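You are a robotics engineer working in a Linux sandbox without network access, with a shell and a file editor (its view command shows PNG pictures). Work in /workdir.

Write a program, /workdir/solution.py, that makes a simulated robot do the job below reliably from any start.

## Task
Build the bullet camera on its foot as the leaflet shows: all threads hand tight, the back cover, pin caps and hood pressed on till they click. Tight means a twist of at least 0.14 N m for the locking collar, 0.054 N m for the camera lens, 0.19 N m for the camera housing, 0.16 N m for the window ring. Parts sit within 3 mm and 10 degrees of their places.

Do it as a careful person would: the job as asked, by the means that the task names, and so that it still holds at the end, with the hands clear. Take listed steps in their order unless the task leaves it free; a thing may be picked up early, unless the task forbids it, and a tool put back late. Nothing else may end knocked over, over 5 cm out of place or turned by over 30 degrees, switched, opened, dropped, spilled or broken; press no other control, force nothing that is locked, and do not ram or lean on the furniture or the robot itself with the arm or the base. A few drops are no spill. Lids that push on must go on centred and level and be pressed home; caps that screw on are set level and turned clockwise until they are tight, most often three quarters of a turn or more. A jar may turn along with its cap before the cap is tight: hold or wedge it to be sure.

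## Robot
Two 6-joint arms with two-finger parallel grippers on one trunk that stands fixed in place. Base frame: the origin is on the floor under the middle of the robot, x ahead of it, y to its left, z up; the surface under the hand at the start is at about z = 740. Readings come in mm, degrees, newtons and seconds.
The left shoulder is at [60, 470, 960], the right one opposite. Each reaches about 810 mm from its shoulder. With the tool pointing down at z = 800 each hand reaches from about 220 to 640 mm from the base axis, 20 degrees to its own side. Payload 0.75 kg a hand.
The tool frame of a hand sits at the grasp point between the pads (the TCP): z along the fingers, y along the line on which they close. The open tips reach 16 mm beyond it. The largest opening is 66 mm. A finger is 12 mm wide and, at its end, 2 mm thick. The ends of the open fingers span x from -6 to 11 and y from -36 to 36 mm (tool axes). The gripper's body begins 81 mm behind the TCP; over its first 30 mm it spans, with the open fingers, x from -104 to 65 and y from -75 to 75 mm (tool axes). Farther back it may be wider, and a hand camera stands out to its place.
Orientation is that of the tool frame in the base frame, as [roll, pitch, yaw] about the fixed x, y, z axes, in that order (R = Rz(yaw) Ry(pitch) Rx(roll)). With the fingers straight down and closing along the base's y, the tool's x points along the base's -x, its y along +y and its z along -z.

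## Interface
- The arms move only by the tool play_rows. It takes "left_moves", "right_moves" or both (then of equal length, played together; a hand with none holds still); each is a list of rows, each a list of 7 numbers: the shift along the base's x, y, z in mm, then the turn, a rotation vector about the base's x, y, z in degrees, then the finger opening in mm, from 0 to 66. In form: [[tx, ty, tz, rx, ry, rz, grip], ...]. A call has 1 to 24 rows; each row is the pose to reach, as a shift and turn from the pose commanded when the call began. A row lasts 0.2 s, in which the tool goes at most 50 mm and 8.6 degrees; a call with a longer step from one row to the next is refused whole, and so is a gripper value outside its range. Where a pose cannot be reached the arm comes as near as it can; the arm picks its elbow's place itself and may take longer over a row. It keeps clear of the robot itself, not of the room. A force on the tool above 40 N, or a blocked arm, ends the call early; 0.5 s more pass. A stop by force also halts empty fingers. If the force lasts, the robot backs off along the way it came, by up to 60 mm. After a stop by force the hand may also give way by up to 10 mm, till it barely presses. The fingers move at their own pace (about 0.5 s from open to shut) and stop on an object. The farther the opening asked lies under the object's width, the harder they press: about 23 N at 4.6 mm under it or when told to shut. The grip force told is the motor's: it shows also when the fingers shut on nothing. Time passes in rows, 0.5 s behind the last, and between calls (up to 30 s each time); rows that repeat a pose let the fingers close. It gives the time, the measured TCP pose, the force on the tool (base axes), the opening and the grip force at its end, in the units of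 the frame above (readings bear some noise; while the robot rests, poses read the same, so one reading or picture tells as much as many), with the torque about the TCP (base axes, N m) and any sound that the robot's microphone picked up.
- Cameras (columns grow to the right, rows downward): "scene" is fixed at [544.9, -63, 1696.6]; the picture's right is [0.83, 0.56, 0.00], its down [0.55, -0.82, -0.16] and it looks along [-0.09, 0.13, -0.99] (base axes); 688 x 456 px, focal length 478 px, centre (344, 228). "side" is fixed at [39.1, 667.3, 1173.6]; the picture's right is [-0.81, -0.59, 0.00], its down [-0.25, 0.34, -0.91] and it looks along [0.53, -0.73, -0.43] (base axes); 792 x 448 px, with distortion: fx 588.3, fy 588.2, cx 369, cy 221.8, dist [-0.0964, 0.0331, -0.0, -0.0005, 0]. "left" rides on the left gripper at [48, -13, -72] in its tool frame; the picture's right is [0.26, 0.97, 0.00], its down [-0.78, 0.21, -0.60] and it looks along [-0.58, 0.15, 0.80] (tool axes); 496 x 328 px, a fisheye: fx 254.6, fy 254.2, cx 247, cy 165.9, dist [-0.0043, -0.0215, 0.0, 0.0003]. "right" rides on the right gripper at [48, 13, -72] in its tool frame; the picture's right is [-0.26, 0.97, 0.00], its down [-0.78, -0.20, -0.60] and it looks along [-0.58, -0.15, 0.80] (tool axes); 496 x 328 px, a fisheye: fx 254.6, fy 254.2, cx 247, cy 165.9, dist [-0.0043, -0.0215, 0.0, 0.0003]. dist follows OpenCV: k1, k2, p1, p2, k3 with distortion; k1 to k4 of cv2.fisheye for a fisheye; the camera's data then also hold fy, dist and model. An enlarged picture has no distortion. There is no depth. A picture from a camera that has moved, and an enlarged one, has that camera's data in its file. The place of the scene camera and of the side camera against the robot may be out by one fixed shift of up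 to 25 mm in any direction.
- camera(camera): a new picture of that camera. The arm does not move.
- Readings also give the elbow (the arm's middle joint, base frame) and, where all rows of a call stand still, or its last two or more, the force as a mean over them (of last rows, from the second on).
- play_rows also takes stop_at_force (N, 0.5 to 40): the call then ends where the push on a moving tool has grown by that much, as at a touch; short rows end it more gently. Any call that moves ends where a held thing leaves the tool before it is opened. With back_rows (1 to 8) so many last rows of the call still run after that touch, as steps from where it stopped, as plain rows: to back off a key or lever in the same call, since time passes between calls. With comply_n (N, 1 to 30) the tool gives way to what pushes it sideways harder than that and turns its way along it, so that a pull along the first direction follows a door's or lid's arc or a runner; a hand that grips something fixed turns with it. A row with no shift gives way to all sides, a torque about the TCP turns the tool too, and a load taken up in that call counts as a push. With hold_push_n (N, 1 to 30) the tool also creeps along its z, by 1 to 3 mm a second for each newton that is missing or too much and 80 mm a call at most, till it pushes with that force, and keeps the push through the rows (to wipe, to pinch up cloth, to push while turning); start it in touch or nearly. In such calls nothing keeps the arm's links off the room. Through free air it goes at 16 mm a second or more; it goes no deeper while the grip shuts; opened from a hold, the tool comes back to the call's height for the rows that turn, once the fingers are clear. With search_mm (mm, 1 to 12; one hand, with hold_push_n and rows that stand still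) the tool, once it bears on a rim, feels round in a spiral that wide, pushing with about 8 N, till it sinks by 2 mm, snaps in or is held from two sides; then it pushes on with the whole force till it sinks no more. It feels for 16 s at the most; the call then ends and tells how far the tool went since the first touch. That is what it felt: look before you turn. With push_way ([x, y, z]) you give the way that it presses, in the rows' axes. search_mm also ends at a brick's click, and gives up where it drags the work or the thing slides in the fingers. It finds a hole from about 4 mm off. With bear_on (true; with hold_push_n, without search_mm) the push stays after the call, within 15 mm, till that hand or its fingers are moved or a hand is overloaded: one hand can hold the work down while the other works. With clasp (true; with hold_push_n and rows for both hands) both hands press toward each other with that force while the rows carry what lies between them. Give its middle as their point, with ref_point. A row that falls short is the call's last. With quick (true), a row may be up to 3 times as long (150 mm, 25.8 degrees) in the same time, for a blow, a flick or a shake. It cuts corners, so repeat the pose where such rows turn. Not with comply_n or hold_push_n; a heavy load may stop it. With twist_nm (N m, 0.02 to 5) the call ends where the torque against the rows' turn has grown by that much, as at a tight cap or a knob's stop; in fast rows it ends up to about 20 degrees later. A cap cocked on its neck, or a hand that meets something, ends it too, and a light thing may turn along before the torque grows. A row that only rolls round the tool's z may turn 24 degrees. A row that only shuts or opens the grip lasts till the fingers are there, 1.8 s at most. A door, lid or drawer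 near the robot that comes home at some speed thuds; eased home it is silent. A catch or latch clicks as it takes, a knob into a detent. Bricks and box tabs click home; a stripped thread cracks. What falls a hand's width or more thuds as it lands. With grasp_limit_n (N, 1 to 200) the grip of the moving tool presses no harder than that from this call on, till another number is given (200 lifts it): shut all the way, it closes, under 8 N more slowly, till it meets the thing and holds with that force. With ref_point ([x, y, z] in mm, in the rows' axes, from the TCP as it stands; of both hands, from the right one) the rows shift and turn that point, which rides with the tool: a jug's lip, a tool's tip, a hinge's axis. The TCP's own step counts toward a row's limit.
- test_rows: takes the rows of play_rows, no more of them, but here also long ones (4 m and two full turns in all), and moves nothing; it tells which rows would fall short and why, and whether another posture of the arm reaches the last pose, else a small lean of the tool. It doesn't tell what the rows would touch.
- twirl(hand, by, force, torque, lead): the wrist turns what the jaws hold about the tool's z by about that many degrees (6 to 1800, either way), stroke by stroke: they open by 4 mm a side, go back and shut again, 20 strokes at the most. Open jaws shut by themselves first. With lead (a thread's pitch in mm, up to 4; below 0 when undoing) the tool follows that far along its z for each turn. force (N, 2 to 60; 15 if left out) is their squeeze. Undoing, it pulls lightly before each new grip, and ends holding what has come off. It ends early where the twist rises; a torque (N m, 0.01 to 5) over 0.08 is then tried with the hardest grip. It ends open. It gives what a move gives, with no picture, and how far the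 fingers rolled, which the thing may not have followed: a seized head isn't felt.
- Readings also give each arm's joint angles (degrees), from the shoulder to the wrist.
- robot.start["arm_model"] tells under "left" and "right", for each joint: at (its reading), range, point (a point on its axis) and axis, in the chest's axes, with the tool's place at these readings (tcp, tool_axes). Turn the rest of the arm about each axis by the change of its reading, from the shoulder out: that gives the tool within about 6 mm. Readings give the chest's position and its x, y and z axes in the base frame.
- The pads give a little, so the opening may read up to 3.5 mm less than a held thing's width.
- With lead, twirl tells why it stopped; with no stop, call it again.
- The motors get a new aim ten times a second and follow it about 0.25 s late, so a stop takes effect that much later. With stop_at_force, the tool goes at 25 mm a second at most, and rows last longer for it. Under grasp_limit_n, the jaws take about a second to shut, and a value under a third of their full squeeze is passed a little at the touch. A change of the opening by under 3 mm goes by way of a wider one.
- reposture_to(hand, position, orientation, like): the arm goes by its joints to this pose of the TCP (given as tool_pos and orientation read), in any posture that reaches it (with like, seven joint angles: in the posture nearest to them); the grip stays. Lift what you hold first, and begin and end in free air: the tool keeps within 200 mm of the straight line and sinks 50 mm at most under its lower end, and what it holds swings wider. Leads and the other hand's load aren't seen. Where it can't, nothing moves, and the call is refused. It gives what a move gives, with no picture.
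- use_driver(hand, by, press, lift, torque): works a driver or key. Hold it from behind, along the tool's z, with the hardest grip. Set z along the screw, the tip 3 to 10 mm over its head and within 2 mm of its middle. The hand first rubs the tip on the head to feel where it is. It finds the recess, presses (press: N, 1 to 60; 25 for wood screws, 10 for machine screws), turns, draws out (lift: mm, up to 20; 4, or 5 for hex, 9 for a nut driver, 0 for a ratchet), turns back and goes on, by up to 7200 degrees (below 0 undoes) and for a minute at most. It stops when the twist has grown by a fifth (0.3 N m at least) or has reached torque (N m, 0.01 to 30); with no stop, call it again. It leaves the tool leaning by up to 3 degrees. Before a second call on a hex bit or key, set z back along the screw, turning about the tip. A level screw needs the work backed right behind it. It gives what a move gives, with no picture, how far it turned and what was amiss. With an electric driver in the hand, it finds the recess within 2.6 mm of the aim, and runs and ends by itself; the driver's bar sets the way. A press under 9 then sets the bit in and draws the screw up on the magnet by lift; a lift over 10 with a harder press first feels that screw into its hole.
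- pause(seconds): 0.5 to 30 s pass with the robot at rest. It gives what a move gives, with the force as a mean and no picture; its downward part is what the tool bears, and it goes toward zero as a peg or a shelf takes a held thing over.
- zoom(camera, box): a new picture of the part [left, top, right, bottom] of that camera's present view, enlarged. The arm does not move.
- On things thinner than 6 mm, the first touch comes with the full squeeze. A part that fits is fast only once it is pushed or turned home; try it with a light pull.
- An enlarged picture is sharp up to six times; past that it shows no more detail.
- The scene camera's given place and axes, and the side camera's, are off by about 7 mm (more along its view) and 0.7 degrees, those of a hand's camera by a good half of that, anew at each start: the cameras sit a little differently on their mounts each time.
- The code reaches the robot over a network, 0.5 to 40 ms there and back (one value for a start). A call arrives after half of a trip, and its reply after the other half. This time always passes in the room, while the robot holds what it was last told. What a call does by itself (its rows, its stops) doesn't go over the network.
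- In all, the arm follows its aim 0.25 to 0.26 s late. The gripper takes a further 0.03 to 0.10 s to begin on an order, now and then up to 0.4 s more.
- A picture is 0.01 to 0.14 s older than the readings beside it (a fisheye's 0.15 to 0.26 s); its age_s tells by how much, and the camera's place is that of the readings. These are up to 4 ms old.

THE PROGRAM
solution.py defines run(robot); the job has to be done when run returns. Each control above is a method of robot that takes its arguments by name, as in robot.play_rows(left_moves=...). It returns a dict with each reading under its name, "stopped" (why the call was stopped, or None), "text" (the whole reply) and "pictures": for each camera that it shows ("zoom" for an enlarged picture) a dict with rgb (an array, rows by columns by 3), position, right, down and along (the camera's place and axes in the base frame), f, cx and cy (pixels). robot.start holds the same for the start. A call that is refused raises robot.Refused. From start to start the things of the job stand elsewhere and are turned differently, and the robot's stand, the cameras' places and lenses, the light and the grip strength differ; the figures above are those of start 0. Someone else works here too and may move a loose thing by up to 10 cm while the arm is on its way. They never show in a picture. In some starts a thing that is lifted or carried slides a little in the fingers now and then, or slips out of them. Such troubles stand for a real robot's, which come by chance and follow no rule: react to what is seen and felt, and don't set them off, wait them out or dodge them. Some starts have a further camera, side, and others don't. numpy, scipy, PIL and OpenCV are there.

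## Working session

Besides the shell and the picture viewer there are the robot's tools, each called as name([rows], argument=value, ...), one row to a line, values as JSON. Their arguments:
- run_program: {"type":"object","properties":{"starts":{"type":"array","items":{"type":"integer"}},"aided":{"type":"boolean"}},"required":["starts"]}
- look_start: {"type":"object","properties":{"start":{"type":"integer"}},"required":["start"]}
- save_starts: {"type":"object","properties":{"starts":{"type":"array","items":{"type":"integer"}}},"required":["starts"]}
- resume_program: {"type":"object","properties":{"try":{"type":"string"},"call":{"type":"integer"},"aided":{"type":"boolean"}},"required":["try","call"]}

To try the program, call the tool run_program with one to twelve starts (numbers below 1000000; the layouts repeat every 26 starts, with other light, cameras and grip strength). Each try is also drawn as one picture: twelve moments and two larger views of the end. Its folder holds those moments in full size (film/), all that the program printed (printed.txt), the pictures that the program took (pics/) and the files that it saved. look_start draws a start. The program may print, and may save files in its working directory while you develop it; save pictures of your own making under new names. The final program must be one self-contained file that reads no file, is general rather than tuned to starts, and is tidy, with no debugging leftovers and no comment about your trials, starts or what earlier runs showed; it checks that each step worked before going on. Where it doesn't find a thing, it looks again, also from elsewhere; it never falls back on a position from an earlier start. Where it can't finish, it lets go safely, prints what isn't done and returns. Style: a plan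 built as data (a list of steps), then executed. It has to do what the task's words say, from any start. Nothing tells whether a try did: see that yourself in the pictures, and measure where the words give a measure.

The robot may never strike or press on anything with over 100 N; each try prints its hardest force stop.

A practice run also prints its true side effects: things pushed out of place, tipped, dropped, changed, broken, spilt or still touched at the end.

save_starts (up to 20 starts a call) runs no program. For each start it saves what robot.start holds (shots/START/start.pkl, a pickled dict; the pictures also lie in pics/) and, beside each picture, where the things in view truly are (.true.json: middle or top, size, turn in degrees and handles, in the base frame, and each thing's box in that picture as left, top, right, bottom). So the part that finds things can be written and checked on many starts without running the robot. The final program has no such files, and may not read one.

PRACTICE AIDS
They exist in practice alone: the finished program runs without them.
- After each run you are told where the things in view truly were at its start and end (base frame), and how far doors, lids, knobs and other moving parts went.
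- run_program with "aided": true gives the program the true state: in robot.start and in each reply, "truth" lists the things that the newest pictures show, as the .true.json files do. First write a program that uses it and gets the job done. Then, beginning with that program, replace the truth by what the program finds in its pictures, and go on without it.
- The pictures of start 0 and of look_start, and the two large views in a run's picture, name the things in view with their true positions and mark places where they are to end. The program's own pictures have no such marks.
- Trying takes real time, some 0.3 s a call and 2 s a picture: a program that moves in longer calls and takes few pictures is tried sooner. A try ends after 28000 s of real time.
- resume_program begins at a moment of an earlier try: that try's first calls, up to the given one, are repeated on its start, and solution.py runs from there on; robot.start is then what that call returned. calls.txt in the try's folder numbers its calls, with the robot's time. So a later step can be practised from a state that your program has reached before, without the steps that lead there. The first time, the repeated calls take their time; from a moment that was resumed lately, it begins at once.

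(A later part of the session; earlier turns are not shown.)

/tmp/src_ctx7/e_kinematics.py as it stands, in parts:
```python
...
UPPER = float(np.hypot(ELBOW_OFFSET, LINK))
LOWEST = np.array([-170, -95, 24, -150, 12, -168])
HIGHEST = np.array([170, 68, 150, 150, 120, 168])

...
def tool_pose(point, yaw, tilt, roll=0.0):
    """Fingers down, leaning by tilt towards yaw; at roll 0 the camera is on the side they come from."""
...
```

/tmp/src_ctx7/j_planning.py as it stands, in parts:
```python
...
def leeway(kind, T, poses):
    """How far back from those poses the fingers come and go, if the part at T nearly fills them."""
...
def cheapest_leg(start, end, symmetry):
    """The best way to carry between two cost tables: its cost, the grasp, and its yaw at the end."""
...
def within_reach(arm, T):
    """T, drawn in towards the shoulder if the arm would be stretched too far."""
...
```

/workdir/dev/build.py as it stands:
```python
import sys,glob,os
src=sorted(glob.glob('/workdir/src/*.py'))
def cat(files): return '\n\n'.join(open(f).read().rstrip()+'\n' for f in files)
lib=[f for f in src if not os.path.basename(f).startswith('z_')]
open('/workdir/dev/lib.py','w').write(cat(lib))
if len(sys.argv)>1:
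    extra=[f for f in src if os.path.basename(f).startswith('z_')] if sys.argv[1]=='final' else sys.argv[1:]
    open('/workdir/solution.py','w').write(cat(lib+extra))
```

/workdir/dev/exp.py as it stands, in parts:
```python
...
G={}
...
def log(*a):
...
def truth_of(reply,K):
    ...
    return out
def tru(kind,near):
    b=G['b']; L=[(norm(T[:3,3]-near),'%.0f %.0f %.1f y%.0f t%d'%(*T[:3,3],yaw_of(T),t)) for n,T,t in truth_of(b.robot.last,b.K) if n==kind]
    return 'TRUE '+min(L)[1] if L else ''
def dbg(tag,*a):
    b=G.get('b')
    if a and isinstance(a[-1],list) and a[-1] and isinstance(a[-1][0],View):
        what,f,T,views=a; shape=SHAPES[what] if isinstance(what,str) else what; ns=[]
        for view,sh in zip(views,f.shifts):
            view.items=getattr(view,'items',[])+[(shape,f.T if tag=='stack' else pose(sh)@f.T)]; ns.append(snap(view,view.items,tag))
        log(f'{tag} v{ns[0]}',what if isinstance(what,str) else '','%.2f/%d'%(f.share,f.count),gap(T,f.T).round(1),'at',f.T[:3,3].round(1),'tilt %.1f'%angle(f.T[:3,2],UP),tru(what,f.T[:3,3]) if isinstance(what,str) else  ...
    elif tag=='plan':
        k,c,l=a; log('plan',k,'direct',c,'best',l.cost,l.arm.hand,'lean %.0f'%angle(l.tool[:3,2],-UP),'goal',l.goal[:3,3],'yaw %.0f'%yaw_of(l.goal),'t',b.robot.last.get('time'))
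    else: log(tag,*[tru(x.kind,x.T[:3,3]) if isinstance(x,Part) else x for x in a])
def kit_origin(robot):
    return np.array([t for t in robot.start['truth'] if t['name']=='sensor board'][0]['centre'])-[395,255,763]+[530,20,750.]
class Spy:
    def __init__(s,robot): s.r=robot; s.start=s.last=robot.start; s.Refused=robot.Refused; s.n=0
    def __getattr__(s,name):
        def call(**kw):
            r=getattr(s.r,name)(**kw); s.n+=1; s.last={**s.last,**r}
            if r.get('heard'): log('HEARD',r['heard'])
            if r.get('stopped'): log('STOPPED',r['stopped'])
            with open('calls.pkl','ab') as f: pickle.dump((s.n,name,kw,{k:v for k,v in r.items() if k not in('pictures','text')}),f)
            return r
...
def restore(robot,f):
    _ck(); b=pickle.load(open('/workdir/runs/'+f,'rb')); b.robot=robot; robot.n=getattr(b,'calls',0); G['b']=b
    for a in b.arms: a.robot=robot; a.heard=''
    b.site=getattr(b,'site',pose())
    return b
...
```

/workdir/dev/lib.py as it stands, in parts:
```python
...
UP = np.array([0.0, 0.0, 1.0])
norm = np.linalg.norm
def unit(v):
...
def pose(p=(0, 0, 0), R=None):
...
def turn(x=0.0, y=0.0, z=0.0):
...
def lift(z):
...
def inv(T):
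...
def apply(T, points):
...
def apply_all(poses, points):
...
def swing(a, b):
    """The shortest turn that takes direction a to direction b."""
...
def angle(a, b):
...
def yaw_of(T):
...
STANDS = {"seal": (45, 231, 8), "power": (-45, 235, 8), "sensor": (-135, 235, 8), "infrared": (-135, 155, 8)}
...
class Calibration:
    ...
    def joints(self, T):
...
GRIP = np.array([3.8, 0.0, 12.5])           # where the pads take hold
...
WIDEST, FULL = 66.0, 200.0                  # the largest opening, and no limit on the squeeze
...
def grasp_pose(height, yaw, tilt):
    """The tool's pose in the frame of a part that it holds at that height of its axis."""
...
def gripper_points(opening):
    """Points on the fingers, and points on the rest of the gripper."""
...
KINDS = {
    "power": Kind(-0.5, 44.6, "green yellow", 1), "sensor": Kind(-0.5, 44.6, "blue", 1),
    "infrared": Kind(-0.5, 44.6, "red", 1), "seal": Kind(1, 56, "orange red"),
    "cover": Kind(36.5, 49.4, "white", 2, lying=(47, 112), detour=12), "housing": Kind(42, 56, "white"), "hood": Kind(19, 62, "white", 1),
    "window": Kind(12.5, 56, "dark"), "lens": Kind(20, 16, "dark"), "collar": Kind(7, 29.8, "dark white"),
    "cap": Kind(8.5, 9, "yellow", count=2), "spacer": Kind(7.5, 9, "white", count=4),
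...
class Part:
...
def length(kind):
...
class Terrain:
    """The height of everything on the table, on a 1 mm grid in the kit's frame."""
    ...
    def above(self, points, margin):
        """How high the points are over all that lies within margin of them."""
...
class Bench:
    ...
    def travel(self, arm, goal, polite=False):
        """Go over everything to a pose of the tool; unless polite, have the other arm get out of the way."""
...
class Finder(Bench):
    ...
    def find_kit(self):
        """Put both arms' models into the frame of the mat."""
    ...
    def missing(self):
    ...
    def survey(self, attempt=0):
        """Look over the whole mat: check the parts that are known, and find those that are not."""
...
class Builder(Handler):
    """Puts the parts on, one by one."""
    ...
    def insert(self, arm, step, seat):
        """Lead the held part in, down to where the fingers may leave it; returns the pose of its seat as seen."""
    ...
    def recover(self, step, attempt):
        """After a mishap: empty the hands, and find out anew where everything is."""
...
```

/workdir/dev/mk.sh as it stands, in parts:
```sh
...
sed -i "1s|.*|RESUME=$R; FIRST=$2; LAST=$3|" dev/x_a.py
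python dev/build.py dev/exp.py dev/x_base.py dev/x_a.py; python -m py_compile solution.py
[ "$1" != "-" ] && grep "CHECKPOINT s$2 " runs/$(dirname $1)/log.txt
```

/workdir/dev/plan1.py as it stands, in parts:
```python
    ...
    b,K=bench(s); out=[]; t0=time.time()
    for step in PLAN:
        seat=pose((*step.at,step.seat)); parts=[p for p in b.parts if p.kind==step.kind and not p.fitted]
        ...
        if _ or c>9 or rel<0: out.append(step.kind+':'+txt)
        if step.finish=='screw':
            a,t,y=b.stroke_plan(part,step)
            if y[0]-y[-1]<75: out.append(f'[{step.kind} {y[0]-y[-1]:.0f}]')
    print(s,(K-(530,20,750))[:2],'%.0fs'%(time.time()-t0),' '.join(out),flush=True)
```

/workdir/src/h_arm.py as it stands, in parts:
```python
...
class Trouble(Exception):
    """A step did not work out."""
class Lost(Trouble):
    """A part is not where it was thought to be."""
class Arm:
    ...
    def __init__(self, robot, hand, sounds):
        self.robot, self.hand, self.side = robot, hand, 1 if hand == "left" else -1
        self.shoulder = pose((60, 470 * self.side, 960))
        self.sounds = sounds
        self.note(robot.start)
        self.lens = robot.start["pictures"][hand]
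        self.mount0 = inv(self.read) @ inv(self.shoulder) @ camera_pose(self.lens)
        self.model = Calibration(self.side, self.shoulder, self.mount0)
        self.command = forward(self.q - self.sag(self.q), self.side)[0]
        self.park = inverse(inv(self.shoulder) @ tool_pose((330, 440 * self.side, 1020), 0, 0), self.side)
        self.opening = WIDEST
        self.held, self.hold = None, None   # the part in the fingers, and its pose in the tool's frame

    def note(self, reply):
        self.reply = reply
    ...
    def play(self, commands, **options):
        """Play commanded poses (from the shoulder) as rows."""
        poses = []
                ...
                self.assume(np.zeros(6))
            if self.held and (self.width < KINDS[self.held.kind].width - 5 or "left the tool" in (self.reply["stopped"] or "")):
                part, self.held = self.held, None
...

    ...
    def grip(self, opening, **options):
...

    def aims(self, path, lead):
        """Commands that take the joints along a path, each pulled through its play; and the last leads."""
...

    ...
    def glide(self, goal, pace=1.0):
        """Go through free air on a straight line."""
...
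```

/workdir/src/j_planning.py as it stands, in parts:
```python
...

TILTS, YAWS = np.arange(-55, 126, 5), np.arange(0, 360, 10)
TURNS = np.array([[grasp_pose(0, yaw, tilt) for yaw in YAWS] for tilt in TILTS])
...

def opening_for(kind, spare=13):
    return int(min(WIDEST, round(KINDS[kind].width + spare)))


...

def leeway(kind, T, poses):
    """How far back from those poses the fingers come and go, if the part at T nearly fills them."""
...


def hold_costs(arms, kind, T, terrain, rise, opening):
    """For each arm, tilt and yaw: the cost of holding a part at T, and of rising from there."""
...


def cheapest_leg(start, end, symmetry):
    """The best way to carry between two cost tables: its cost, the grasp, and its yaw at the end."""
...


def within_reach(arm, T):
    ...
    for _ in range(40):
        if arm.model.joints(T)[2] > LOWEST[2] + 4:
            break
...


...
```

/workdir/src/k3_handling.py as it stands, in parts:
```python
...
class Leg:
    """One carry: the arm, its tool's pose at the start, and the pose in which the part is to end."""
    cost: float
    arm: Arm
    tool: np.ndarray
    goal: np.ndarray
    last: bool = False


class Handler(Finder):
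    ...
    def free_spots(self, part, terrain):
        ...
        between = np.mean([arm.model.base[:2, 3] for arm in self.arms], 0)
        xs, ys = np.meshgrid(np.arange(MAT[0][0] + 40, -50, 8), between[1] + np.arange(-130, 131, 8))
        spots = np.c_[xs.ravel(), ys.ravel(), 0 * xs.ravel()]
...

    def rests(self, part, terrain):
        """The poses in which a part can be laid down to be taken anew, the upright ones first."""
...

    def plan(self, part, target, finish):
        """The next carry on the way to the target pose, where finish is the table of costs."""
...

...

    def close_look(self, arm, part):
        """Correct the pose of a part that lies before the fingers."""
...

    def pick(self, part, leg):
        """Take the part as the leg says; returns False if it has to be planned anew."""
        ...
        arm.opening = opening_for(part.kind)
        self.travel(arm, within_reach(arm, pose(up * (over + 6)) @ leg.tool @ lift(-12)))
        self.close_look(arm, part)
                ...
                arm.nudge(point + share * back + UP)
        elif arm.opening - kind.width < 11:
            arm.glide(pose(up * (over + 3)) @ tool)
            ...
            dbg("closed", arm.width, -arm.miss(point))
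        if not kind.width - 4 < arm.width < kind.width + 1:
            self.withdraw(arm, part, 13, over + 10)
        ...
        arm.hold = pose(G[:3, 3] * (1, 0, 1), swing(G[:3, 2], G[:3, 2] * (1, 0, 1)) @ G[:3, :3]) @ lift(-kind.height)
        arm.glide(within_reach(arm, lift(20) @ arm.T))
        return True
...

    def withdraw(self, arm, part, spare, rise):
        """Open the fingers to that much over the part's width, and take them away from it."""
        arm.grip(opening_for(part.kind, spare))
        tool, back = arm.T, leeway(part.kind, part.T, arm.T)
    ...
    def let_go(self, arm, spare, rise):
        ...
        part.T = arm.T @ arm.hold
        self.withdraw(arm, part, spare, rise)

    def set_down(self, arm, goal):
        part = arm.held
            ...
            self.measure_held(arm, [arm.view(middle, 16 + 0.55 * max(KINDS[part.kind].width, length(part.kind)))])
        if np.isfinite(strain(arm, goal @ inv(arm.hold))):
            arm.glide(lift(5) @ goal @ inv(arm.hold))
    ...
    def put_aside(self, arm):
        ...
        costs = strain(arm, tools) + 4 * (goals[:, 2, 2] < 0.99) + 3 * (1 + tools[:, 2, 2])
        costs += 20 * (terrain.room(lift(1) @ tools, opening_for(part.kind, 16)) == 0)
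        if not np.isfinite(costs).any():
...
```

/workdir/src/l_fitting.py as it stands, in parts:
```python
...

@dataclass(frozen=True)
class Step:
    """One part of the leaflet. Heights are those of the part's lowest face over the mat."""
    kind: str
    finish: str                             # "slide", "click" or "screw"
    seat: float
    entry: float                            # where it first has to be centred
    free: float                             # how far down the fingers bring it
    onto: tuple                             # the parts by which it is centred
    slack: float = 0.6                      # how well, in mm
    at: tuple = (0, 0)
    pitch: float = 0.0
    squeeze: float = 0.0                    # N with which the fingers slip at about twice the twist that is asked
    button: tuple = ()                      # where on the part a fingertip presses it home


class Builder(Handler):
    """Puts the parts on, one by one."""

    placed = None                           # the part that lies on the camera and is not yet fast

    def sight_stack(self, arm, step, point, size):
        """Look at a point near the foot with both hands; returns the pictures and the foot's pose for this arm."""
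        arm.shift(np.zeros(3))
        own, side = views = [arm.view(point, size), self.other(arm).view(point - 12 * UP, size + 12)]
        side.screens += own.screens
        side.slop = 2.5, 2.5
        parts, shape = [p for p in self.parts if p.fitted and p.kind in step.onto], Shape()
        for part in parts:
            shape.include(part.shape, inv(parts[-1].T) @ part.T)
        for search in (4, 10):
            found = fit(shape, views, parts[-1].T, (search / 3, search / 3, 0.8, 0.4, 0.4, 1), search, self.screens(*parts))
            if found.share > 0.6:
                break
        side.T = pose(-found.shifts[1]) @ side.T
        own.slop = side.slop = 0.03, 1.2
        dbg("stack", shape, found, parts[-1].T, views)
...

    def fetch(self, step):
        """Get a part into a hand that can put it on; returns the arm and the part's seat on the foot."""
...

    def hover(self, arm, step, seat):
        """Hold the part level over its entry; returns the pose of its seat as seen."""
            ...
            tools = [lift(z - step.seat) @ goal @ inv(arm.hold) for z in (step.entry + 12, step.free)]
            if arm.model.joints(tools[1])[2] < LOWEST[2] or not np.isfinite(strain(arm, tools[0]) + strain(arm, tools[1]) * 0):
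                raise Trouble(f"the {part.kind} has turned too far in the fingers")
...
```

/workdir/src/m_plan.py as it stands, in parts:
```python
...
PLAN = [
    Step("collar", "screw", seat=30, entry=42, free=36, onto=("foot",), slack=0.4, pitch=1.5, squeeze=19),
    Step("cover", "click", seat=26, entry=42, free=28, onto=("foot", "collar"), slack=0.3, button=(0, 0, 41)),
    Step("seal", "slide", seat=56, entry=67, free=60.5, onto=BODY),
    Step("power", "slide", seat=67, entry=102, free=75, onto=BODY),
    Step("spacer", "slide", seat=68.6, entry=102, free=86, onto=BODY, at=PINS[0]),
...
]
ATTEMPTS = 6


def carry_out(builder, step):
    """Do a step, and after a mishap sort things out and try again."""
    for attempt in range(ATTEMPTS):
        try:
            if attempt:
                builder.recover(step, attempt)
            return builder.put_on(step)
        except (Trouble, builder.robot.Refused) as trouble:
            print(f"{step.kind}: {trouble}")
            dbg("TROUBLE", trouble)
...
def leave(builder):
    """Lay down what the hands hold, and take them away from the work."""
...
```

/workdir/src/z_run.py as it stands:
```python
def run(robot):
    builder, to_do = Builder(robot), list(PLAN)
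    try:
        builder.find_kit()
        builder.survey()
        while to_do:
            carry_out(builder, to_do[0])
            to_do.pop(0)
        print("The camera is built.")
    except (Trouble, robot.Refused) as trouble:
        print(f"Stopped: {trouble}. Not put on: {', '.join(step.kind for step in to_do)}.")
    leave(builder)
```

```bash
cd /workdir; python - <<'E'
def sub(f,a,b,n=1):
    s=open(f).read(); assert a in s,(f,a); open(f,'w').write(s.replace(a,b) if n==0 else s.replace(a,b,n))
def between(f,a,b,new):
    s=open(f).read(); i=s.index(a); j=s.index(b,i); open(f,'w').write(s[:i]+new+s[j:])
sub('src/e_kinematics.py','''LOWEST = np.array([-170, -95, 24, -150, 12, -168])
HIGHEST = np.array([170, 68, 150, 150, 120, 168])''','''LOWEST = np.array([-166, -91, 27, -146, 16, -164])
HIGHEST = np.array([166, 68.5, 146, 146, 116, 164])''')
f='src/j_planning.py'
between(f,'TILTS, YAWS =','def leeway','''# Grasps form a table. Its columns go round the part's axis; its rows are tilts of a grip on the sides, then two grips on the ends.
TILTS, YAWS = np.arange(-55, 126, 5), np.arange(0, 360, 10)
TURNS = np.array([[grasp_pose(0, yaw, tilt) for yaw in YAWS] for tilt in TILTS])
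END_GRIPS = np.array([[tool_pose((0, 0, 0), yaw, 90, roll) @ pose(-GRIP) for yaw in YAWS] for roll in (-90, 90)])


def strain(arm, poses):
    """How awkward tool poses are for an arm; infinite where it cannot take them."""
    q = arm.model.joints(poses)
    spare = np.minimum(q - LOWEST, HIGHEST - q)
    cost = (np.maximum(1 - spare / (18, 20, 29, 66, 21, 26), 0) ** 2 * (2, 3, 4.2, 3.5, 3, 2.5)).sum(-1)
    return np.where((spare > 0).all(-1), cost + (q[..., 3] / 70) ** 2, np.inf)


def opening_for(kind, spare=13):
    return int(min(WIDEST, round(KINDS[kind].width + spare)))


''')
between(f,'def hold_costs','def cheapest_leg','''@dataclass
class Holds:
    """The table of grasps of a part in one pose: each arm's cost, the tool's pose, the width gripped and the opening."""
    costs: np.ndarray
    poses: np.ndarray
    widths: np.ndarray
    openings: np.ndarray


def holds(arms, kind, T, terrain, rise, spares=(13, 7), climb=4.5):
    """All ways to hold a part at T and rise from there. To clear the terrain, the fingers may take it up to climb higher."""
    poses = np.vstack([T @ lift(KINDS[kind].height) @ TURNS, T @ lift(length(kind) / 2) @ END_GRIPS])
    widths = np.r_[np.full(len(TURNS), KINDS[kind].width), np.full(len(END_GRIPS), length(kind))][:, None] + 0 * YAWS
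    lean = np.degrees(np.arccos(np.clip(-poses[..., 2, 2], -1, 1)))
    costs = np.array([np.maximum(strain(arm, poses), 0.5 * strain(arm, lift(rise) @ poses)) for arm in arms])
    costs += np.where(lean < 58, (lean / 38) ** 2 + 6 * poses[..., 2, 1] ** 2, np.inf)
    costs[:, len(TURNS):] += 1 if KINDS[kind].width < 20 else np.inf
    best, openings, climbs = np.full(lean.shape, np.inf), 0 * widths, 0 * widths
    for (i, spare), width in itertools.product(enumerate(spares), np.unique(widths)):
        cells = np.nonzero(np.isfinite(costs).any(0) & (widths == width) & (best > 3 * i))
        opening, tools = int(min(WIDEST, round(width + spare))), poses[cells]
        up = np.clip(1.4 - terrain.above(apply_all(tools, gripper_points(opening)[0]), 1).min(1), 0, climb)
        tools[:, 2, 3] += up
        room = terrain.room(tools, opening)
        if leeway(kind, T, tools).any():
            tools[:, :3, 3] += leeway(kind, T, tools)
            room = np.minimum(room, terrain.room(tools, opening))
        extra = np.where(room > 0, np.interp(room, Terrain.MARGINS, (6, 2, 0.6, 0)), np.inf) + 3 * i + (up / 3) ** 2
        better = extra < best[cells]
        cells = tuple(index[better] for index in cells)
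        best[cells], openings[cells], climbs[cells] = extra[better], opening, up[better]
    poses[..., 2, 3] += climbs
    return Holds(costs + best, poses, widths, openings)


''')
sub(f,'if arm.model.joints(T)[2] > LOWEST[2] + 4:','if arm.model.joints(T)[2] > LOWEST[2] + 1:')
f='src/k3_handling.py'
sub(f,'''    """One carry: the arm, its tool's pose at the start, and the pose in which the part is to end."""
    cost: float
    arm: Arm
    tool: np.ndarray
    goal: np.ndarray
    last: bool = False
''','''    """One carry of a part: its grasp at the start, and the pose in which it is to end."""
    cost: float
    part: Part
    arm: Arm
    tool: np.ndarray
    width: float
    opening: float
    goal: np.ndarray
    last: bool
''')
sub(f,'between[1] + np.arange(-130, 131, 8))','between[1] + np.arange(-180, 181, 8))')
between(f,'    def plan(self','    def close_look','''    def holds(self, part, T, terrain):
        return holds(self.arms, part.kind, T, terrain, length(part.kind) - KINDS[part.kind].height + 25)

    def plan(self, part, target, finish, relay=False):
        """The next carry on the way to the target pose, where finish is the table of costs; with relay, one to a rest."""
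        symmetry, terrain = KINDS[part.kind].symmetry, self.terrain(part)
        start, stops = self.holds(part, part.T, terrain), [(finish, 0.0)]

        def leg(goal, end, further):
            cost, (arm, *cell), last = cheapest_leg(start.costs, end, symmetry)
            tool, width, opening = (table[tuple(cell)] for table in (start.poses, start.widths, start.openings))
            goal = goal @ turn(z=YAWS[last] - YAWS[cell[1]])
            return Leg(cost + further, part, self.arms[arm], tool, width, opening, goal, end is finish)

        best = leg(target, finish, np.inf if relay else 0.0)
        for T in self.rests(part, terrain):
            upright = T[2, 2] > 0.99
            detour = KINDS[part.kind].detour * (1 if upright else 1.5)
            if best.cost > start.costs.min() + finish.min() + detour:
                table = self.holds(part, T, terrain).costs
                for i in range(len(YAWS) // symmetry if symmetry and upright else 1):
                    turned = np.roll(table, -i, -1)
                    further = detour + min(cheapest_leg(turned, end, symmetry)[0] + rest for end, rest in stops[:1 if upright else None])
                    best = min(best, leg(T @ turn(z=YAWS[i]), turned, further), key=lambda leg: leg.cost)
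                    if upright and i % 3 == 0:
                        stops.append((turned, further))
        return best

''')
between(f,'    def pick(self','        self.travel(arm, within','''    def pick(self, leg):
        """Take a part as the leg says; returns False if it has to be planned anew."""
        arm, part = leg.arm, leg.part
        grasp, before = inv(part.T) @ leg.tool, part.T
        up = unit(UP - leg.tool[:3, 1] * leg.tool[2, 1])
        over = ((part.points - apply(leg.tool, GRIP)) @ up).max() + 6
        arm.opening = leg.opening
''')
sub(f,'elif arm.opening - kind.width < 11:','elif leg.opening - leg.width < 11 or self.terrain(part).room(tool[None], int(leg.opening)) < 6:')
between(f,'        if not kind.width - 4 <','        arm.glide(within_reach(arm, lift(20)','''        if not leg.width - 4 < arm.width < leg.width + 1:
            self.withdraw(arm, part, leg.opening, over + 10)
            return False
        arm.take(part, leg.width)
''')
sub(f,'''    def withdraw(self, arm, part, spare, rise):
        """Open the fingers to that much over the part's width, and take them away from it."""
        arm.grip(opening_for(part.kind, spare))''','''    def withdraw(self, arm, part, opening, rise):
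        """Open the fingers and take them away from the part."""
        arm.grip(opening)''')
sub(f,'self.withdraw(arm, part, spare, rise)\n\n    def set','self.withdraw(arm, part, min(WIDEST, round(arm.span + spare)), rise)\n\n    def set')
sub(f,'opening_for(part.kind, 16)) == 0','int(min(WIDEST, arm.span + 16))) == 0')
f='src/h_arm.py'
sub(f,"        self.held, self.hold = None, None   # the part in the fingers, and its pose in the tool's frame\n","        self.held, self.hold = None, None   # the part in the fingers, and its pose in the tool's frame\n        self.span = 0.0                     # how wide it is between them\n")
sub(f,'self.width < KINDS[self.held.kind].width - 5','self.width < self.span - 5')
sub(f,'    def aims(self','''    def take(self, part, span):
        """Note that the fingers have shut on a part, and so have centred it and squared it to themselves."""
        sides = span == KINDS[part.kind].width
        middle = lift(KINDS[part.kind].height if sides else length(part.kind) / 2)
        T = inv(self.T) @ part.T @ middle
        square = swing(T[:3, 2], T[:3, 2] * ((1, 0, 1) if sides else (0, 1, 0)))
        self.held, self.span, self.hold = part, span, pose(T[:3, 3] * (1, 0, 1), square @ T[:3, :3]) @ inv(middle)

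    def aims(self''')
f='src/l_fitting.py'
between(f,'    def fetch(self','    def hover(','''    def next_leg(self, step, parts, relay=False):
        """The cheapest next carry for any of those parts on its way to the step's seat."""
        seat = self.site @ pose((*step.at, step.seat))
        finish = holds(self.arms, step.kind, lift(step.free - step.seat) @ seat, self.terrain(*parts),
                       step.entry - step.free + 20, spares=[4], climb=0).costs
        finish[:, :len(TILTS)] += np.select([TILTS >= 15, abs(TILTS + 32) < 15], [0, 6], np.inf)[:, None]
        return min((self.plan(part, seat, finish, relay) for part in parts), key=lambda leg: leg.cost)

    def loose(self, *kinds):
        return [p for p in self.parts if not p.fitted and p.kind in (kinds or KINDS)]

    def make_way(self, parts):
        """A carry that takes off a neighbour which keeps the fingers from one of those parts."""
        legs = []
        for part, other in itertools.product(parts, self.loose()):
            if other is not part and other.kind not in STANDS and norm(other.middle - part.middle) < 170:
                freed = self.holds(part, part.T, self.terrain(part, other)).costs.min()
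                if np.isfinite(freed):
                    legs.append((freed, self.next_leg(last_step(other.kind), [other], relay=True)))
        leg = min(legs, key=lambda option: option[0] + option[1].cost, default=(0, None))[1]
        if leg is None or not np.isfinite(leg.cost):
            raise Trouble(f"no hand can take the {parts[0].kind}")
        return leg

    def next_clearing(self):
        """A carry that moves out a part which the growing camera would put out of reach; None if there is no such part."""
        legs, shut_in = [], []
        for part in self.loose(*set(KINDS) - set(STANDS)):
            step = last_step(part.kind)
            stack = [Part(s.kind, self.site @ pose((*s.at, s.seat))) for s in PLAN[:PLAN.index(step)]]
            later = self.holds(part, part.T, Terrain([p for p in self.parts if p is not part] + stack, self.clutter)).costs.min()
            if later > 8 and later >= self.holds(part, part.T, self.terrain(part)).costs.min() + 4:
                legs.append(self.next_leg(step, [part], relay=True))
                shut_in += [part] * (not np.isfinite(legs[-1].cost))
        if len(legs) > len(shut_in):
            return min(legs, key=lambda leg: leg.cost)
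        with contextlib.suppress(Trouble):
            return self.make_way(shut_in) if shut_in else None

    def clear_ahead(self):
        for _ in range(10):
            leg = self.next_clearing()
            if leg is None:
                return
            dbg("plan", leg)
            if self.pick(leg):
                self.set_down(leg.arm, leg.goal)

    def fetch(self, step):
        """Get a part into a hand that can put it on; returns the arm and the part's seat on the foot."""
        parts = self.loose(step.kind)
        if not parts:
            raise Lost(f"no {step.kind} is in sight")
        for _ in range(9):
            leg = self.next_leg(step, parts)
            if not np.isfinite(leg.cost):
                leg = self.make_way(parts)
            dbg("plan", leg)
            if self.pick(leg):
                if leg.last:
                    return leg.arm, inv(self.site) @ leg.goal
                self.set_down(leg.arm, leg.goal)
        raise Trouble(f"the {step.kind} could not be brought into a fit grasp")

''')
sub(f,'''            if arm.model.joints(tools[1])[2] < LOWEST[2] or not np.isfinite(strain(arm, tools[0]) + strain(arm, tools[1]) * 0):''','''            if not within_limits(arm, np.array(tools), 4):''')
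sub('src/j_planning.py','def opening_for','''def within_limits(arm, poses, grace):
    q = arm.model.joints(poses)
    return ((q > LOWEST - grace) & (q < HIGHEST + (grace, 1, grace, grace, grace, grace))).all()


def opening_for''')
sub('src/k3_handling.py','if np.isfinite(strain(arm, goal @ inv(arm.hold))):','if within_limits(arm, goal @ inv(arm.hold), 4):')
sub('src/m_plan.py','ATTEMPTS = 6\n','''ATTEMPTS = 6


def last_step(kind):
    return [step for step in PLAN if step.kind == kind][-1]
''')
between('dev/plan1.py',"    for step in PLAN:","        if step.finish=='screw'",'''    def desc(leg):
        part=leg.part; G=inv(part.T)@leg.tool; rel=angle(G[:3,2],-UP)*np.sign(-G[2,0])
        return f"{leg.arm.hand[0]}{leg.cost:.0f}(t{angle(part.T[:3,2],UP):.0f}g{rel:.0f}{'E' if leg.width!=KINDS[part.kind].width else ''}{'T' if leg.opening-leg.width<8 and leg.width<50 else ''})"
    for _ in range(10):
        leg=b.next_clearing()
        if leg is None: break
        out.append('<'+leg.part.kind+desc(leg)+'>'); leg.part.T=leg.goal
    for step in PLAN:
        seat=pose((*step.at,step.seat)); parts=b.loose(step.kind)
        if not parts: b.parts.append(Part(step.kind,seat,True)); continue
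        txt=''
        for _ in range(5):
            leg=b.next_leg(step,parts); part=leg.part
            if not np.isfinite(leg.cost):
                try: leg=b.make_way(parts); txt+='way '+leg.part.kind
                except Trouble: txt+='INF'; break
            txt+=desc(leg); leg.part.T=leg.goal
            if leg.last: break
        part.T=seat@turn(z=0); part.fitted=True
        if _ or leg.cost>10 or 'g-' in txt: out.append(step.kind+':'+txt)
''')
sub('dev/plan1.py','y[0]-y[-1]<75','y[0]-y[-1]<65')
E
python dev/build.py; (python dev/plan1.py 0 1 2 3 4 5 6 7 8 9 10 11 12 > /tmp/p1.txt 2>&1 & python dev/plan1.py 13 14 15 16 17 18 19 20 21 22 23 24 25 > /tmp/p2.txt 2>&1; wait); cat /tmp/p1.txt /tmp/p2.txt
```

```text
0 [0. 0.] 26s <capr12(t0g35)> <spacerr17(t0g40T)> cap:r10(t0g-5)l4(t0g35) hood:r9(t0g-10)l4(t0g25)
1 [  0. 100.] 22s cap:r28(t88g90E)l7(t90g45) hood:r10(t0g35)l2(t0g15)
2 [0. 0.] 17s 
3 [0. 0.] 18s <spacerr11(t0g35)> cap:r14(t88g50)
4 [ 0. 50.] 34s <spacerl11(t0g30)> lens:r18(t90g90E)l5(t90g55) cap:l29(t90g90)l10(t90g45)
5 [0. 0.] 23s cap:r11(t0g25)l4(t0g35) hood:r9(t0g-5)l3(t0g25)
6 [ 50. -50.] 30s spacer:r24(t90g105)l7(t90g55) [lens 50] cap:l11(t0g40) hood:r10(t0g-15)r4(t0g35)
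7 [0. 0.] 20s 
8 [  0. -50.] 22s spacer:INF cap:l13(t0g45)
9 [0. 0.] 21s 
10 [0. 0.] 25s cap:r20(t88g85)l7(t90g45)
11 [   0. -100.] 21s 
12 [  0. 100.] 26s spacer:r9(t0g-25)l2(t0g15) cap:l11(t0g40) cap:r14(t0g-25)l2(t0g15) housing:r6(t0g5)l1(t0g25)
13 [  0. 100.] 26s collar:r6(t0g15)l1(t0g15) spacer:r11(t0g35)l2(t0g15) cap:r12(t0g-10)l6(t0g15) cap:r8(t0g15)l2(t0g15) housing:r6(t0g15)l0(t0g15)
14 [0. 0.] 12s 
15 [0. 0.] 26s spacer:l14(t90g55) cap:r9(t0g-5)l4(t0g35) hood:r9(t0g-5)l3(t0g25)
16 [0. 0.] 20s 
17 [   0. -100.] 26s <lensr9(t0g35)> cap:r17(t0g-25)
18 [   0. -100.] 14s 
19 [   0. -100.] 17s 
20 [   0. -100.] 29s <spacerr10(t0g-35)> hood:r9(t0g20)r3(t0g20)
21 [0. 0.] 22s 
22 [  0. -50.] 23s 
23 [ 0. 50.] 27s <spacerl10(t0g-30)> hood:r11(t10g40)l3(t0g20)
24 [0. 0.] 24s <hoodr8(t0g15)> spacer:r11(t0g50)
25 [0. 0.] 26s <housingl11(t0g40)> cap:r11(t0g30)l4(t0g35) hood:r9(t0g15)l4(t0g25)
```

```bash
cd /workdir; cat > dev/ed.py <<'E'
def sub(f,a,b,n=1):
    s=open(f).read(); assert a in s,(f,a); open(f,'w').write(s.replace(a,b) if n==0 else s.replace(a,b,n))
def between(f,a,b,new):
    s=open(f).read(); i=s.index(a); j=s.index(b,i) if b else len(s); open(f,'w').write(s[:i]+new+s[j:])
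E
python - <<'E'
import sys; sys.path.insert(0,'dev')
from ed import *
f='src/j_planning.py'
sub(f,'spares=(13, 7), climb=4.5','spares=(13, 7), climb=5.5')
sub(f,'''        up = np.clip(1.4 - terrain.above(apply_all(tools, gripper_points(opening)[0]), 1).min(1), 0, climb)
        tools[:, 2, 3] += up
''','''        fingers = apply_all(tools, gripper_points(opening)[0])
        up = np.clip(1.4 - terrain.above(fingers, 1).min(1), 0, climb)
        shifts = 0.7 * up[:, None] * tools[:, :3, 2] * (1, 1, 0) * (T[2, 2] > 0.9)
        shifts[:, 2] = up = np.clip(1.4 - terrain.above(fingers + shifts[:, None], 1).min(1), 0, climb)
        tools[:, :3, 3] += shifts
''')
sub(f,'0 * widths, 0 * widths','0 * widths, np.zeros((*lean.shape, 3))')
sub(f,'climbs[cells] = extra[better], opening, up[better]','climbs[cells] = extra[better], opening, shifts[better]')
sub(f,'poses[..., 2, 3] += climbs','poses[..., :3, 3] += climbs')
E
python dev/build.py; (python dev/plan1.py 8 0 4 > /tmp/p1.txt 2>&1 & python dev/plan1.py 17 23 20 > /tmp/p2.txt 2>&1; wait); cat /tmp/p1.txt /tmp/p2.txt
```

```text
8 [  0. -50.] 28s <spacerl18(t0g45)> cap:l11(t0g45)
0 [0. 0.] 39s <capr12(t0g35)> <spacerr17(t0g40T)> cap:r10(t0g-5)l4(t0g35) hood:r9(t0g-10)l4(t0g25)
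4 [ 0. 50.] 40s <spacerl11(t0g30)> lens:r18(t90g90E)l5(t90g55) cap:l25(t90g75)l10(t90g45)
17 [   0. -100.] 30s <lensr9(t0g35)> cap:r17(t0g-25)
23 [ 0. 50.] 27s <spacerl10(t0g-30)> hood:r11(t10g40)l3(t0g20)
20 [   0. -100.] 31s <spacerr10(t0g-35)> hood:r9(t0g20)r3(t0g20)
```

```bash
cd /workdir; python - <<'E'
import sys; sys.path.insert(0,'dev')
from ed import *
sub('src/z_run.py','''        builder.survey()
''','''        builder.survey()
''')
f='src/m_plan.py'
sub(f,'''                builder.recover(step, attempt)
''','''                builder.recover(step, attempt)
            if step is PLAN[0]:
                builder.clear_ahead()
''')
f='dev/exp.py'
between(f,"    elif tag=='plan':","def kit_origin",'''    elif tag=='plan':
        l=a[0]; G_=inv(l.part.T)@l.tool; log('plan',l.part.kind,l.part.middle.round(),'tilt %.0f'%angle(l.part.T[:3,2],UP),'cost %.1f'%l.cost,l.arm.hand,'lean %.0f grasp %.0f'%(angle(l.tool[:3,2],-UP),angle(G_[:3,2],-UP)*np.sign(-G_[2,0])),'w',l.width,l.opening,'LAST' if l.last else 'to %s t%.0f'%(l.goal[:3,3].round(),angle(l.goal[:3,2],UP)),'t',b.robot.last.get('time'))
    elif tag=='found':
        for p in a: log('found',p.kind,'q%.2f'%p.quality,p.middle.round(),'t%.0f y%.0f'%(angle(p.T[:3,2],UP),yaw_of(p.T)),tru(p.kind,p.T[:3,3]))
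    else: log(tag,*[tru(x.kind,x.T[:3,3]) if isinstance(x,Part) else x for x in a])
''')
between(f,"def tru(","def dbg",'''def tru(kind,near):
    b=G['b']
    if b.K is None: return ''
    L=[(norm(T[:3,3]-near),'%.0f %.0f %.1f y%.0f t%d'%(*T[:3,3],yaw_of(T),t)) for n,T,t in truth_of({'truth':b.robot.truths},b.K) if n==kind]
    return 'TRUE '+min(L)[1] if L else ''
''')
sub(f,"s.Refused=robot.Refused; s.n=0","s.Refused=robot.Refused; s.n=0; s.truths=list(robot.start.get('truth',[]))")
sub(f,"            if r.get('heard')","""            if r.get('truth'):
                new=r['truth']; many=('short spacer','pin cap')
                s.truths=new+[t for t in s.truths if not any(u['name']==t['name'] and (t['name'] not in many or norm(np.subtract(u['centre'],t['centre']))<6) for u in new)][:40]
            if r.get('heard')""")
sub(f,"def kit_origin(robot):\n","def kit_origin(robot):\n    if 'truth' not in robot.start: return None\n")
sub(f,"a.robot=robot; a.heard=''","a.robot=robot")
E
cat > dev/x_f.py <<'E'
import os,resource
START=int(os.getcwd().split('start')[-1])
exec(open('/workdir/dev/sub.py').read())
def run2(robot):
    b=Builder(robot); G['b']=b; b.K=kit_origin(robot); t0=time.time()
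    def stamp(*a): log('=====',*a,'t',robot.last.get('time'),'call',robot.n,'cpu %.0f real %.0f rss %d'%(time.process_time(),time.time()-t0,resource.getrusage(0).ru_maxrss/1000))
    try:
        stamp(-1,'survey'); b.find_kit(); b.survey(); log('missing',b.missing())
        for i in SUB.get(START,DEFAULT):
            stamp(i,PLAN[i].kind); carry_out(b,PLAN[i])
        log('DONE')
    except Trouble as e: log('GAVE UP',e)
    leave(b); stamp(99,'end')
E
cat > dev/sub.py <<'E'
SUB={}; DEFAULT=[0]
E
python dev/build.py dev/exp.py dev/x_f.py
```

```text
(no output)
```

run_program(starts=[0,4,8,6], aided=true)

```text
start 0: the program ran to its end; ended at 86 s after 73 calls; force stops 0; side effects: none; picture: runs/034_start0/film.png
truly, at the start (base frame, mm): sealing ring middle [575.0, 251.0, 760.0], turned -90.0 degrees; power board middle [485.0, 255.0, 763.0], turned -90.0 degrees; sensor board middle [395.0, 255.0, 763.0], turned -90.0 degrees; infrared board middle [395.0, 175.0, 762.0], turned -90.0 degrees; short spacer middle [321.0, 106.0, 755.0], turned 12.0 degrees; short spacer middle [349.0, 309.0, 755.0], turned -35.0 degrees; short spacer middle [572.0, 88.0, 755.0], turned -71.0 degrees; short spacer middle [587.0, 1.0, 755.0], turned -150.0 degrees; locking collar middle [457.0, 325.0, 754.0], turned -105.0 degrees; back cover middle [448.0, 90.0, 788.0], turned -46.0 degrees; camera lens middle [592.0, -82.0, 763.0], turned 124.0 degrees; pin cap middle [395.0, -297.0, 746.0], turned 66.0 degrees; pin cap middle [583.0, -24.0, 756.0], turned -91.0 degrees; camera housing middle [293.0, 36.0, 772.0], turned 152.0 degrees; window ring middle [497.0, -69.0, 758.0], turned -19.0 degrees; sun hood middle [569.0, -169.0, 773.0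], turned 66.0 degrees
truly, at the end (base frame, mm): sealing ring middle [575.0, 251.0, 760.0], turned -90.0 degrees; power board middle [485.0, 255.0, 763.0], turned -90.0 degrees; sensor board middle [395.0, 255.0, 763.0], turned -90.0 degrees; infrared board middle [395.0, 175.0, 762.0], turned -90.0 degrees; short spacer middle [321.0, 106.0, 755.0], turned 12.0 degrees; short spacer middle [349.0, 309.0, 755.0], turned -35.0 degrees; short spacer middle [572.0, 88.0, 755.0], turned -71.0 degrees; short spacer middle [587.0, 1.0, 755.0], turned -150.0 degrees; locking collar middle [457.0, 325.0, 754.0], turned -105.0 degrees; back cover middle [448.0, 90.0, 788.0], turned -46.0 degrees; camera lens middle [592.0, -82.0, 763.0], turned 124.0 degrees; pin cap middle [395.0, -297.0, 746.0], turned 66.0 degrees; pin cap middle [583.0, -24.0, 756.0], turned -91.0 degrees; camera housing middle [293.0, 36.0, 772.0], turned 152.0 degrees; window ring middle [497.0, -69.0, 758.0], turned -19.0 degrees; sun hood middle [569.0, -169.0, 773.0], turned 66.0 degrees

start 4: the program ran to its end; ended at 85 s after 73 calls; force stops 0; side effects: none; picture: runs/034_start4/film.png
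truly, at the start (base frame, mm): sealing ring middle [575.0, 301.0, 760.0], turned -90.0 degrees; power board middle [485.0, 305.0, 763.0], turned -90.0 degrees; sensor board middle [395.0, 305.0, 763.0], turned -90.0 degrees; infrared board middle [395.0, 225.0, 762.0], turned -90.0 degrees; short spacer middle [294.0, 366.0, 745.0], turned -104.0 degrees; short spacer middle [418.0, -8.0, 755.0], turned 90.0 degrees; short spacer middle [326.0, -121.0, 755.0], turned 46.0 degrees; short spacer middle [582.0, 44.0, 755.0], turned 52.0 degrees; locking collar middle [503.0, 9.0, 756.0], turned 158.0 degrees; back cover middle [291.0, 187.0, 769.0], turned 56.0 degrees; camera lens middle [679.0, -187.0, 748.0], turned -17.0 degrees; pin cap middle [312.0, 260.0, 744.0], turned -81.0 degrees; pin cap middle [626.0, -222.0, 756.0], turned -178.0 degrees; camera housing middle [305.0, -32.0, 774.0], turned -165.0 degrees; window ring middle [491.0, -72.0, 758.0], turned -3.0 degrees; sun hood middle [535.0, -210.0, 773.0], turned -4.0 degrees
truly, at the end (base frame, mm): sealing ring middle [575.0, 301.0, 760.0], turned -90.0 degrees; power board middle [485.0, 305.0, 763.0], turned -90.0 degrees; sensor board middle [395.0, 305.0, 763.0], turned -90.0 degrees; infrared board middle [395.0, 225.0, 762.0], turned -90.0 degrees; short spacer middle [294.0, 366.0, 745.0], turned -104.0 degrees; short spacer middle [418.0, -8.0, 755.0], turned 90.0 degrees; short spacer middle [326.0, -121.0, 755.0], turned 46.0 degrees; short spacer middle [582.0, 44.0, 755.0], turned 52.0 degrees; locking collar middle [503.0, 9.0, 756.0], turned 158.0 degrees; back cover middle [291.0, 187.0, 769.0], turned 56.0 degrees; camera lens middle [679.0, -187.0, 748.0], turned -17.0 degrees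; pin cap middle [312.0, 260.0, 744.0], turned -81.0 degrees; pin cap middle [626.0, -222.0, 756.0], turned -178.0 degrees; camera housing middle [305.0, -32.0, 774.0], turned -165.0 degrees; window ring middle [491.0, -72.0, 758.0], turned -3.0 degrees; sun hood middle [535.0, -210.0, 773.0], turned -4.0 degrees

start 8: the program ran to its end; ended at 86 s after 73 calls; force stops 0; side effects: none; picture: runs/034_start8/film.png
truly, at the start (base frame, mm): sealing ring middle [575.0, 201.0, 760.0], turned -90.0 degrees; power board middle [485.0, 205.0, 763.0], turned -90.0 degrees; sensor board middle [395.0, 205.0, 763.0], turned -90.0 degrees; infrared board middle [395.0, 125.0, 762.0], turned -90.0 degrees; short spacer middle [515.0, -77.0, 755.0], turned 83.0 degrees; short spacer middle [576.0, -20.0, 755.0], turned -173.0 degrees; short spacer middle [458.0, 135.0, 755.0], turned -133.0 degrees; short spacer middle [288.0, 28.0, 745.0], turned -9.0 degrees; locking collar middle [468.0, -33.0, 756.0], turned 30.0 degrees; back cover middle [303.0, 80.0, 778.0], turned -105.0 degrees; camera lens middle [304.0, -170.0, 753.0], turned 168.0 degrees; pin cap middle [545.0, 70.0, 756.0], turned 64.0 degrees; pin cap middle [481.0, -298.0, 756.0], turned -52.0 degrees; camera housing middle [330.0, -101.0, 777.0], turned -116.0 degrees; window ring middle [312.0, -259.0, 756.0], turned 76.0 degrees; sun hood middle [601.0, -285.0, 773.0], turned -16.0 degrees
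truly, at the end (base frame, mm): sealing ring middle [575.0, 201.0, 760.0], turned -90.0 degrees; power board middle [485.0, 205.0, 763.0], turned -90.0 degrees; sensor board middle [395.0, 205.0, 763.0], turned -90.0 degrees; infrared board middle [395.0, 125.0, 762.0], turned -90.0 degrees; short spacer middle [515.0, -77.0, 755.0], turned 83.0 degrees; short spacer middle [576.0, -20.0, 755.0], turned -173.0 degrees; short spacer middle [458.0, 135.0, 755.0], turned -133.0 degrees; short spacer middle [288.0, 28.0, 745.0], turned -9.0 degrees; locking collar middle [468.0, -33.0, 756.0], turned 30.0 degrees; back cover middle [303.0, 80.0, 778.0], turned -105.0 degrees; camera lens middle [304.0, -170.0, 753.0], turned 168.0 degrees; pin cap middle [545.0, 70.0, 756.0], turned 64.0 degrees; pin cap middle [481.0, -298.0, 756.0], turned -52.0 degrees; camera housing middle [330.0, -101.0, 777.0], turned -116.0 degrees; window ring middle [312.0, -259.0, 756.0], turned 76.0 degrees; sun hood middle [601.0, -285.0, 773.0], turned -16.0 degrees

start 6: the program ran to its end; ended at 85 s after 73 calls; force stops 0; side effects: none; picture: runs/034_start6/film.png
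truly, at the start (base frame, mm): sealing ring middle [625.0, 201.0, 760.0], turned -90.0 degrees; power board middle [535.0, 205.0, 763.0], turned -90.0 degrees; sensor board middle [445.0, 205.0, 763.0], turned -90.0 degrees; infrared board middle [445.0, 125.0, 762.0], turned -90.0 degrees; short spacer middle [645.0, 262.0, 755.0], turned -156.0 degrees; short spacer middle [383.0, -284.0, 755.0], turned -85.0 degrees; short spacer middle [530.0, -337.0, 744.0], turned 148.0 degrees; short spacer middle [446.0, -164.0, 755.0], turned -80.0 degrees; locking collar middle [366.0, -187.0, 754.0], turned -105.0 degrees; back cover middle [364.0, 3.0, 778.0], turned 88.0 degrees; camera lens middle [659.0, -199.0, 763.0], turned 89.0 degrees; pin cap middle [520.0, -27.0, 756.0], turned -14.0 degrees; pin cap middle [468.0, 52.0, 756.0], turned -128.0 degrees; camera housing middle [444.0, -296.0, 777.0], turned 88.0 degrees; window ring middle [361.0, -92.0, 755.0], turned -173.0 degrees; sun hood middle [614.0, -288.0, 773.0], turned 91.0 degrees
truly, at the end (base frame, mm): sealing ring middle [625.0, 201.0, 760.0], turned -90.0 degrees; power board middle [535.0, 205.0, 763.0], turned -90.0 degrees; sensor board middle [445.0, 205.0, 763.0], turned -90.0 degrees; infrared board middle [445.0, 125.0, 762.0], turned -90.0 degrees; short spacer middle [645.0, 262.0, 755.0], turned -156.0 degrees; short spacer middle [383.0, -284.0, 755.0], turned -85.0 degrees; short spacer middle [530.0, -337.0, 744.0], turned 148.0 degrees; short spacer middle [446.0, -164.0, 755.0], turned -80.0 degrees; locking collar middle [366.0, -187.0, 754.0], turned -105.0 degrees; back cover middle [364.0, 3.0, 778.0], turned 88.0 degrees; camera lens middle [659.0, -199.0, 763.0],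 turned 89.0 degrees; pin cap middle [520.0, -27.0, 756.0], turned -14.0 degrees; pin cap middle [468.0, 52.0, 756.0], turned -128.0 degrees; camera housing middle [444.0, -296.0, 777.0], turned 88.0 degrees; window ring middle [361.0, -92.0, 755.0], turned -173.0 degrees; sun hood middle [614.0, -288.0, 773.0], turned 91.0 degrees
```

```bash
cd /workdir; cut -c1-200 runs/034_start0/log.txt | sed 's/  */ /g'; tail -5 runs/034_start4/log.txt; ls runs/034_start0
```

```text
===== -1 survey t 0.0 call 0 cpu 1 real 0 rss 98
sight left 0.82 1500 [-12.34 -0.77 -6.15 -0.04 -2.27 -0.95]
sight left 0.84 1293 [-0.46 3.7 0.19 0.38 -0.24 -0.03]
sight left 0.82 1764 [-0.7 -0.41 0.87 0.12 0.05 -0.09]
sight left 0.81 944 [-1.17 0.35 0.7 0.14 -0.01 0.04]
sight left 0.83 901 [-0.16 0.87 1.07 -0.1 0.01 -0.03]
sight left 0.92 794 [-0.58 -0.69 0.48 0. 0.01 0.09]
sight left 0.89 953 [-1.1 -1.16 -0.54 -0.05 -0.19 0.02]
sight left 0.85 1314 [ 0.36 0.4 0.09 -0.15 0.06 -0.12]
sight left 0.89 370 [-0.29 0.22 0.58 -0.05 -0.07 -0.03]
sight right 0.9 532 [-1.2 5.27 -5. -1.6 -1.45 0.86]
sight right 0.84 973 [-0.37 3.15 0.71 0.53 -0.04 -0.02]
sight right 0.76 1740 [-0.15 -0.57 1.62 0.11 -0.12 0.02]
sight right 0.96 181 [ 1.01 -1.16 -0.13 -0.1 0.05 0.02]
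sight right 0.93 401 [ 0.09 -0.71 0.86 0.03 -0.04 -0.01]
sight right 0.96 484 [ 0.28 0.55 0.22 -0.01 -0.01 0.02]
sight right 0.84 1160 [-0.26 0.53 0.08 0.09 -0.01 0.04]
sight right 0.88 1082 [ 0.48 0.43 -0.98 -0.01 -0.19 -0.06]
sight right 0.81 1106 [-0.46 0.06 0.17 0.09 -0.02 -0.03]
Traceback (most recent call last):
 File "solution.py", line 2291, in run
 try: run2(Spy(robot))
 ~~~~^^^^^^^^^^^^
 File "solution.py", line 2302, in run2
 stamp(-1,'survey'); b.find_kit(); b.survey(); log('missing',b.missing())
 ~~~~~~~~^^
 File "solution.py", line 1636, in survey
 quality, _ = polish(part.kind, nearest_views(views, part.kind, part.middle), part.T, (1, 1, 0.5), 1, self.screens(part))
 ~~~~~~^^^^^^^^^^^^^^^^^^^^^^^^^^^^^^^^^^^^^^^^^^^^^^^^^^^^^^^^^^^^^^^^^^^^^^^^^^^^^^^^^^^^^^^^^^^^^^^^^^^^^
 File "solution.py", line 1386, in polish
 found = fit(shape, views, T, sigma, search, others, reaches=(8, 6, 4, 3, 2, 2)[views[0].scale(T[:3, 3]) < 2.5:])
 ~~~~~~~~~~~~~~~~~~^^^^^^^^^^^^^^^^^^^^^^^^^^^^^^^^^
TypeError: slice indices must be integers or None or have an __index__ method

  File "solution.py", line 1386, in polish
    found = fit(shape, views, T, sigma, search, others, reaches=(8, 6, 4, 3, 2, 2)[views[0].scale(T[:3, 3]) < 2.5:])
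                                                                ~~~~~~~~~~~~~~~~~~^^^^^^^^^^^^^^^^^^^^^^^^^^^^^^^^^
TypeError: slice indices must be integers or None or have an __index__ method

calls.pkl
calls.txt
film
film.png
log.txt
pics
printed.txt
solution.py
```

```bash
cd /workdir; ls runs/034_start0/pics | head -12; ls runs/034_start0/pics | wc -l; du -sh runs/034_start0; head -12 runs/034_start0/calls.txt | cut -c1-150; cat runs/034_start0/pics/$(ls runs/034_start0/pics | grep zoom | grep json | head -1)
```

```text
000_left.json
000_left.png
000_right.json
000_right.png
000_scene.json
000_scene.png
000_side.json
000_side.png
004_left.json
004_left.png
007_right.json
007_right.png
58
14M	runs/034_start0
1 1.8 s play_rows
2 3.8 s play_rows
3 4.5 s play_rows
4 4.5 s camera
5 5.3 s play_rows
6 5.3 s camera
7 5.4 s camera
8 7.8 s play_rows
9 10.2 s play_rows
10 13.4 s play_rows
11 14.2 s play_rows
12 14.2 s zoom
{"position": [255.4, 143.1, 1017.1], "right": [-0.1095, 0.9923, 0.0595], "down": [0.9069, 0.0752, 0.4146], "along": [0.407, 0.0994, -0.908], "f": 314.0, "cx": 250.4, "cy": 264.6, "age_s": 0.195}
```

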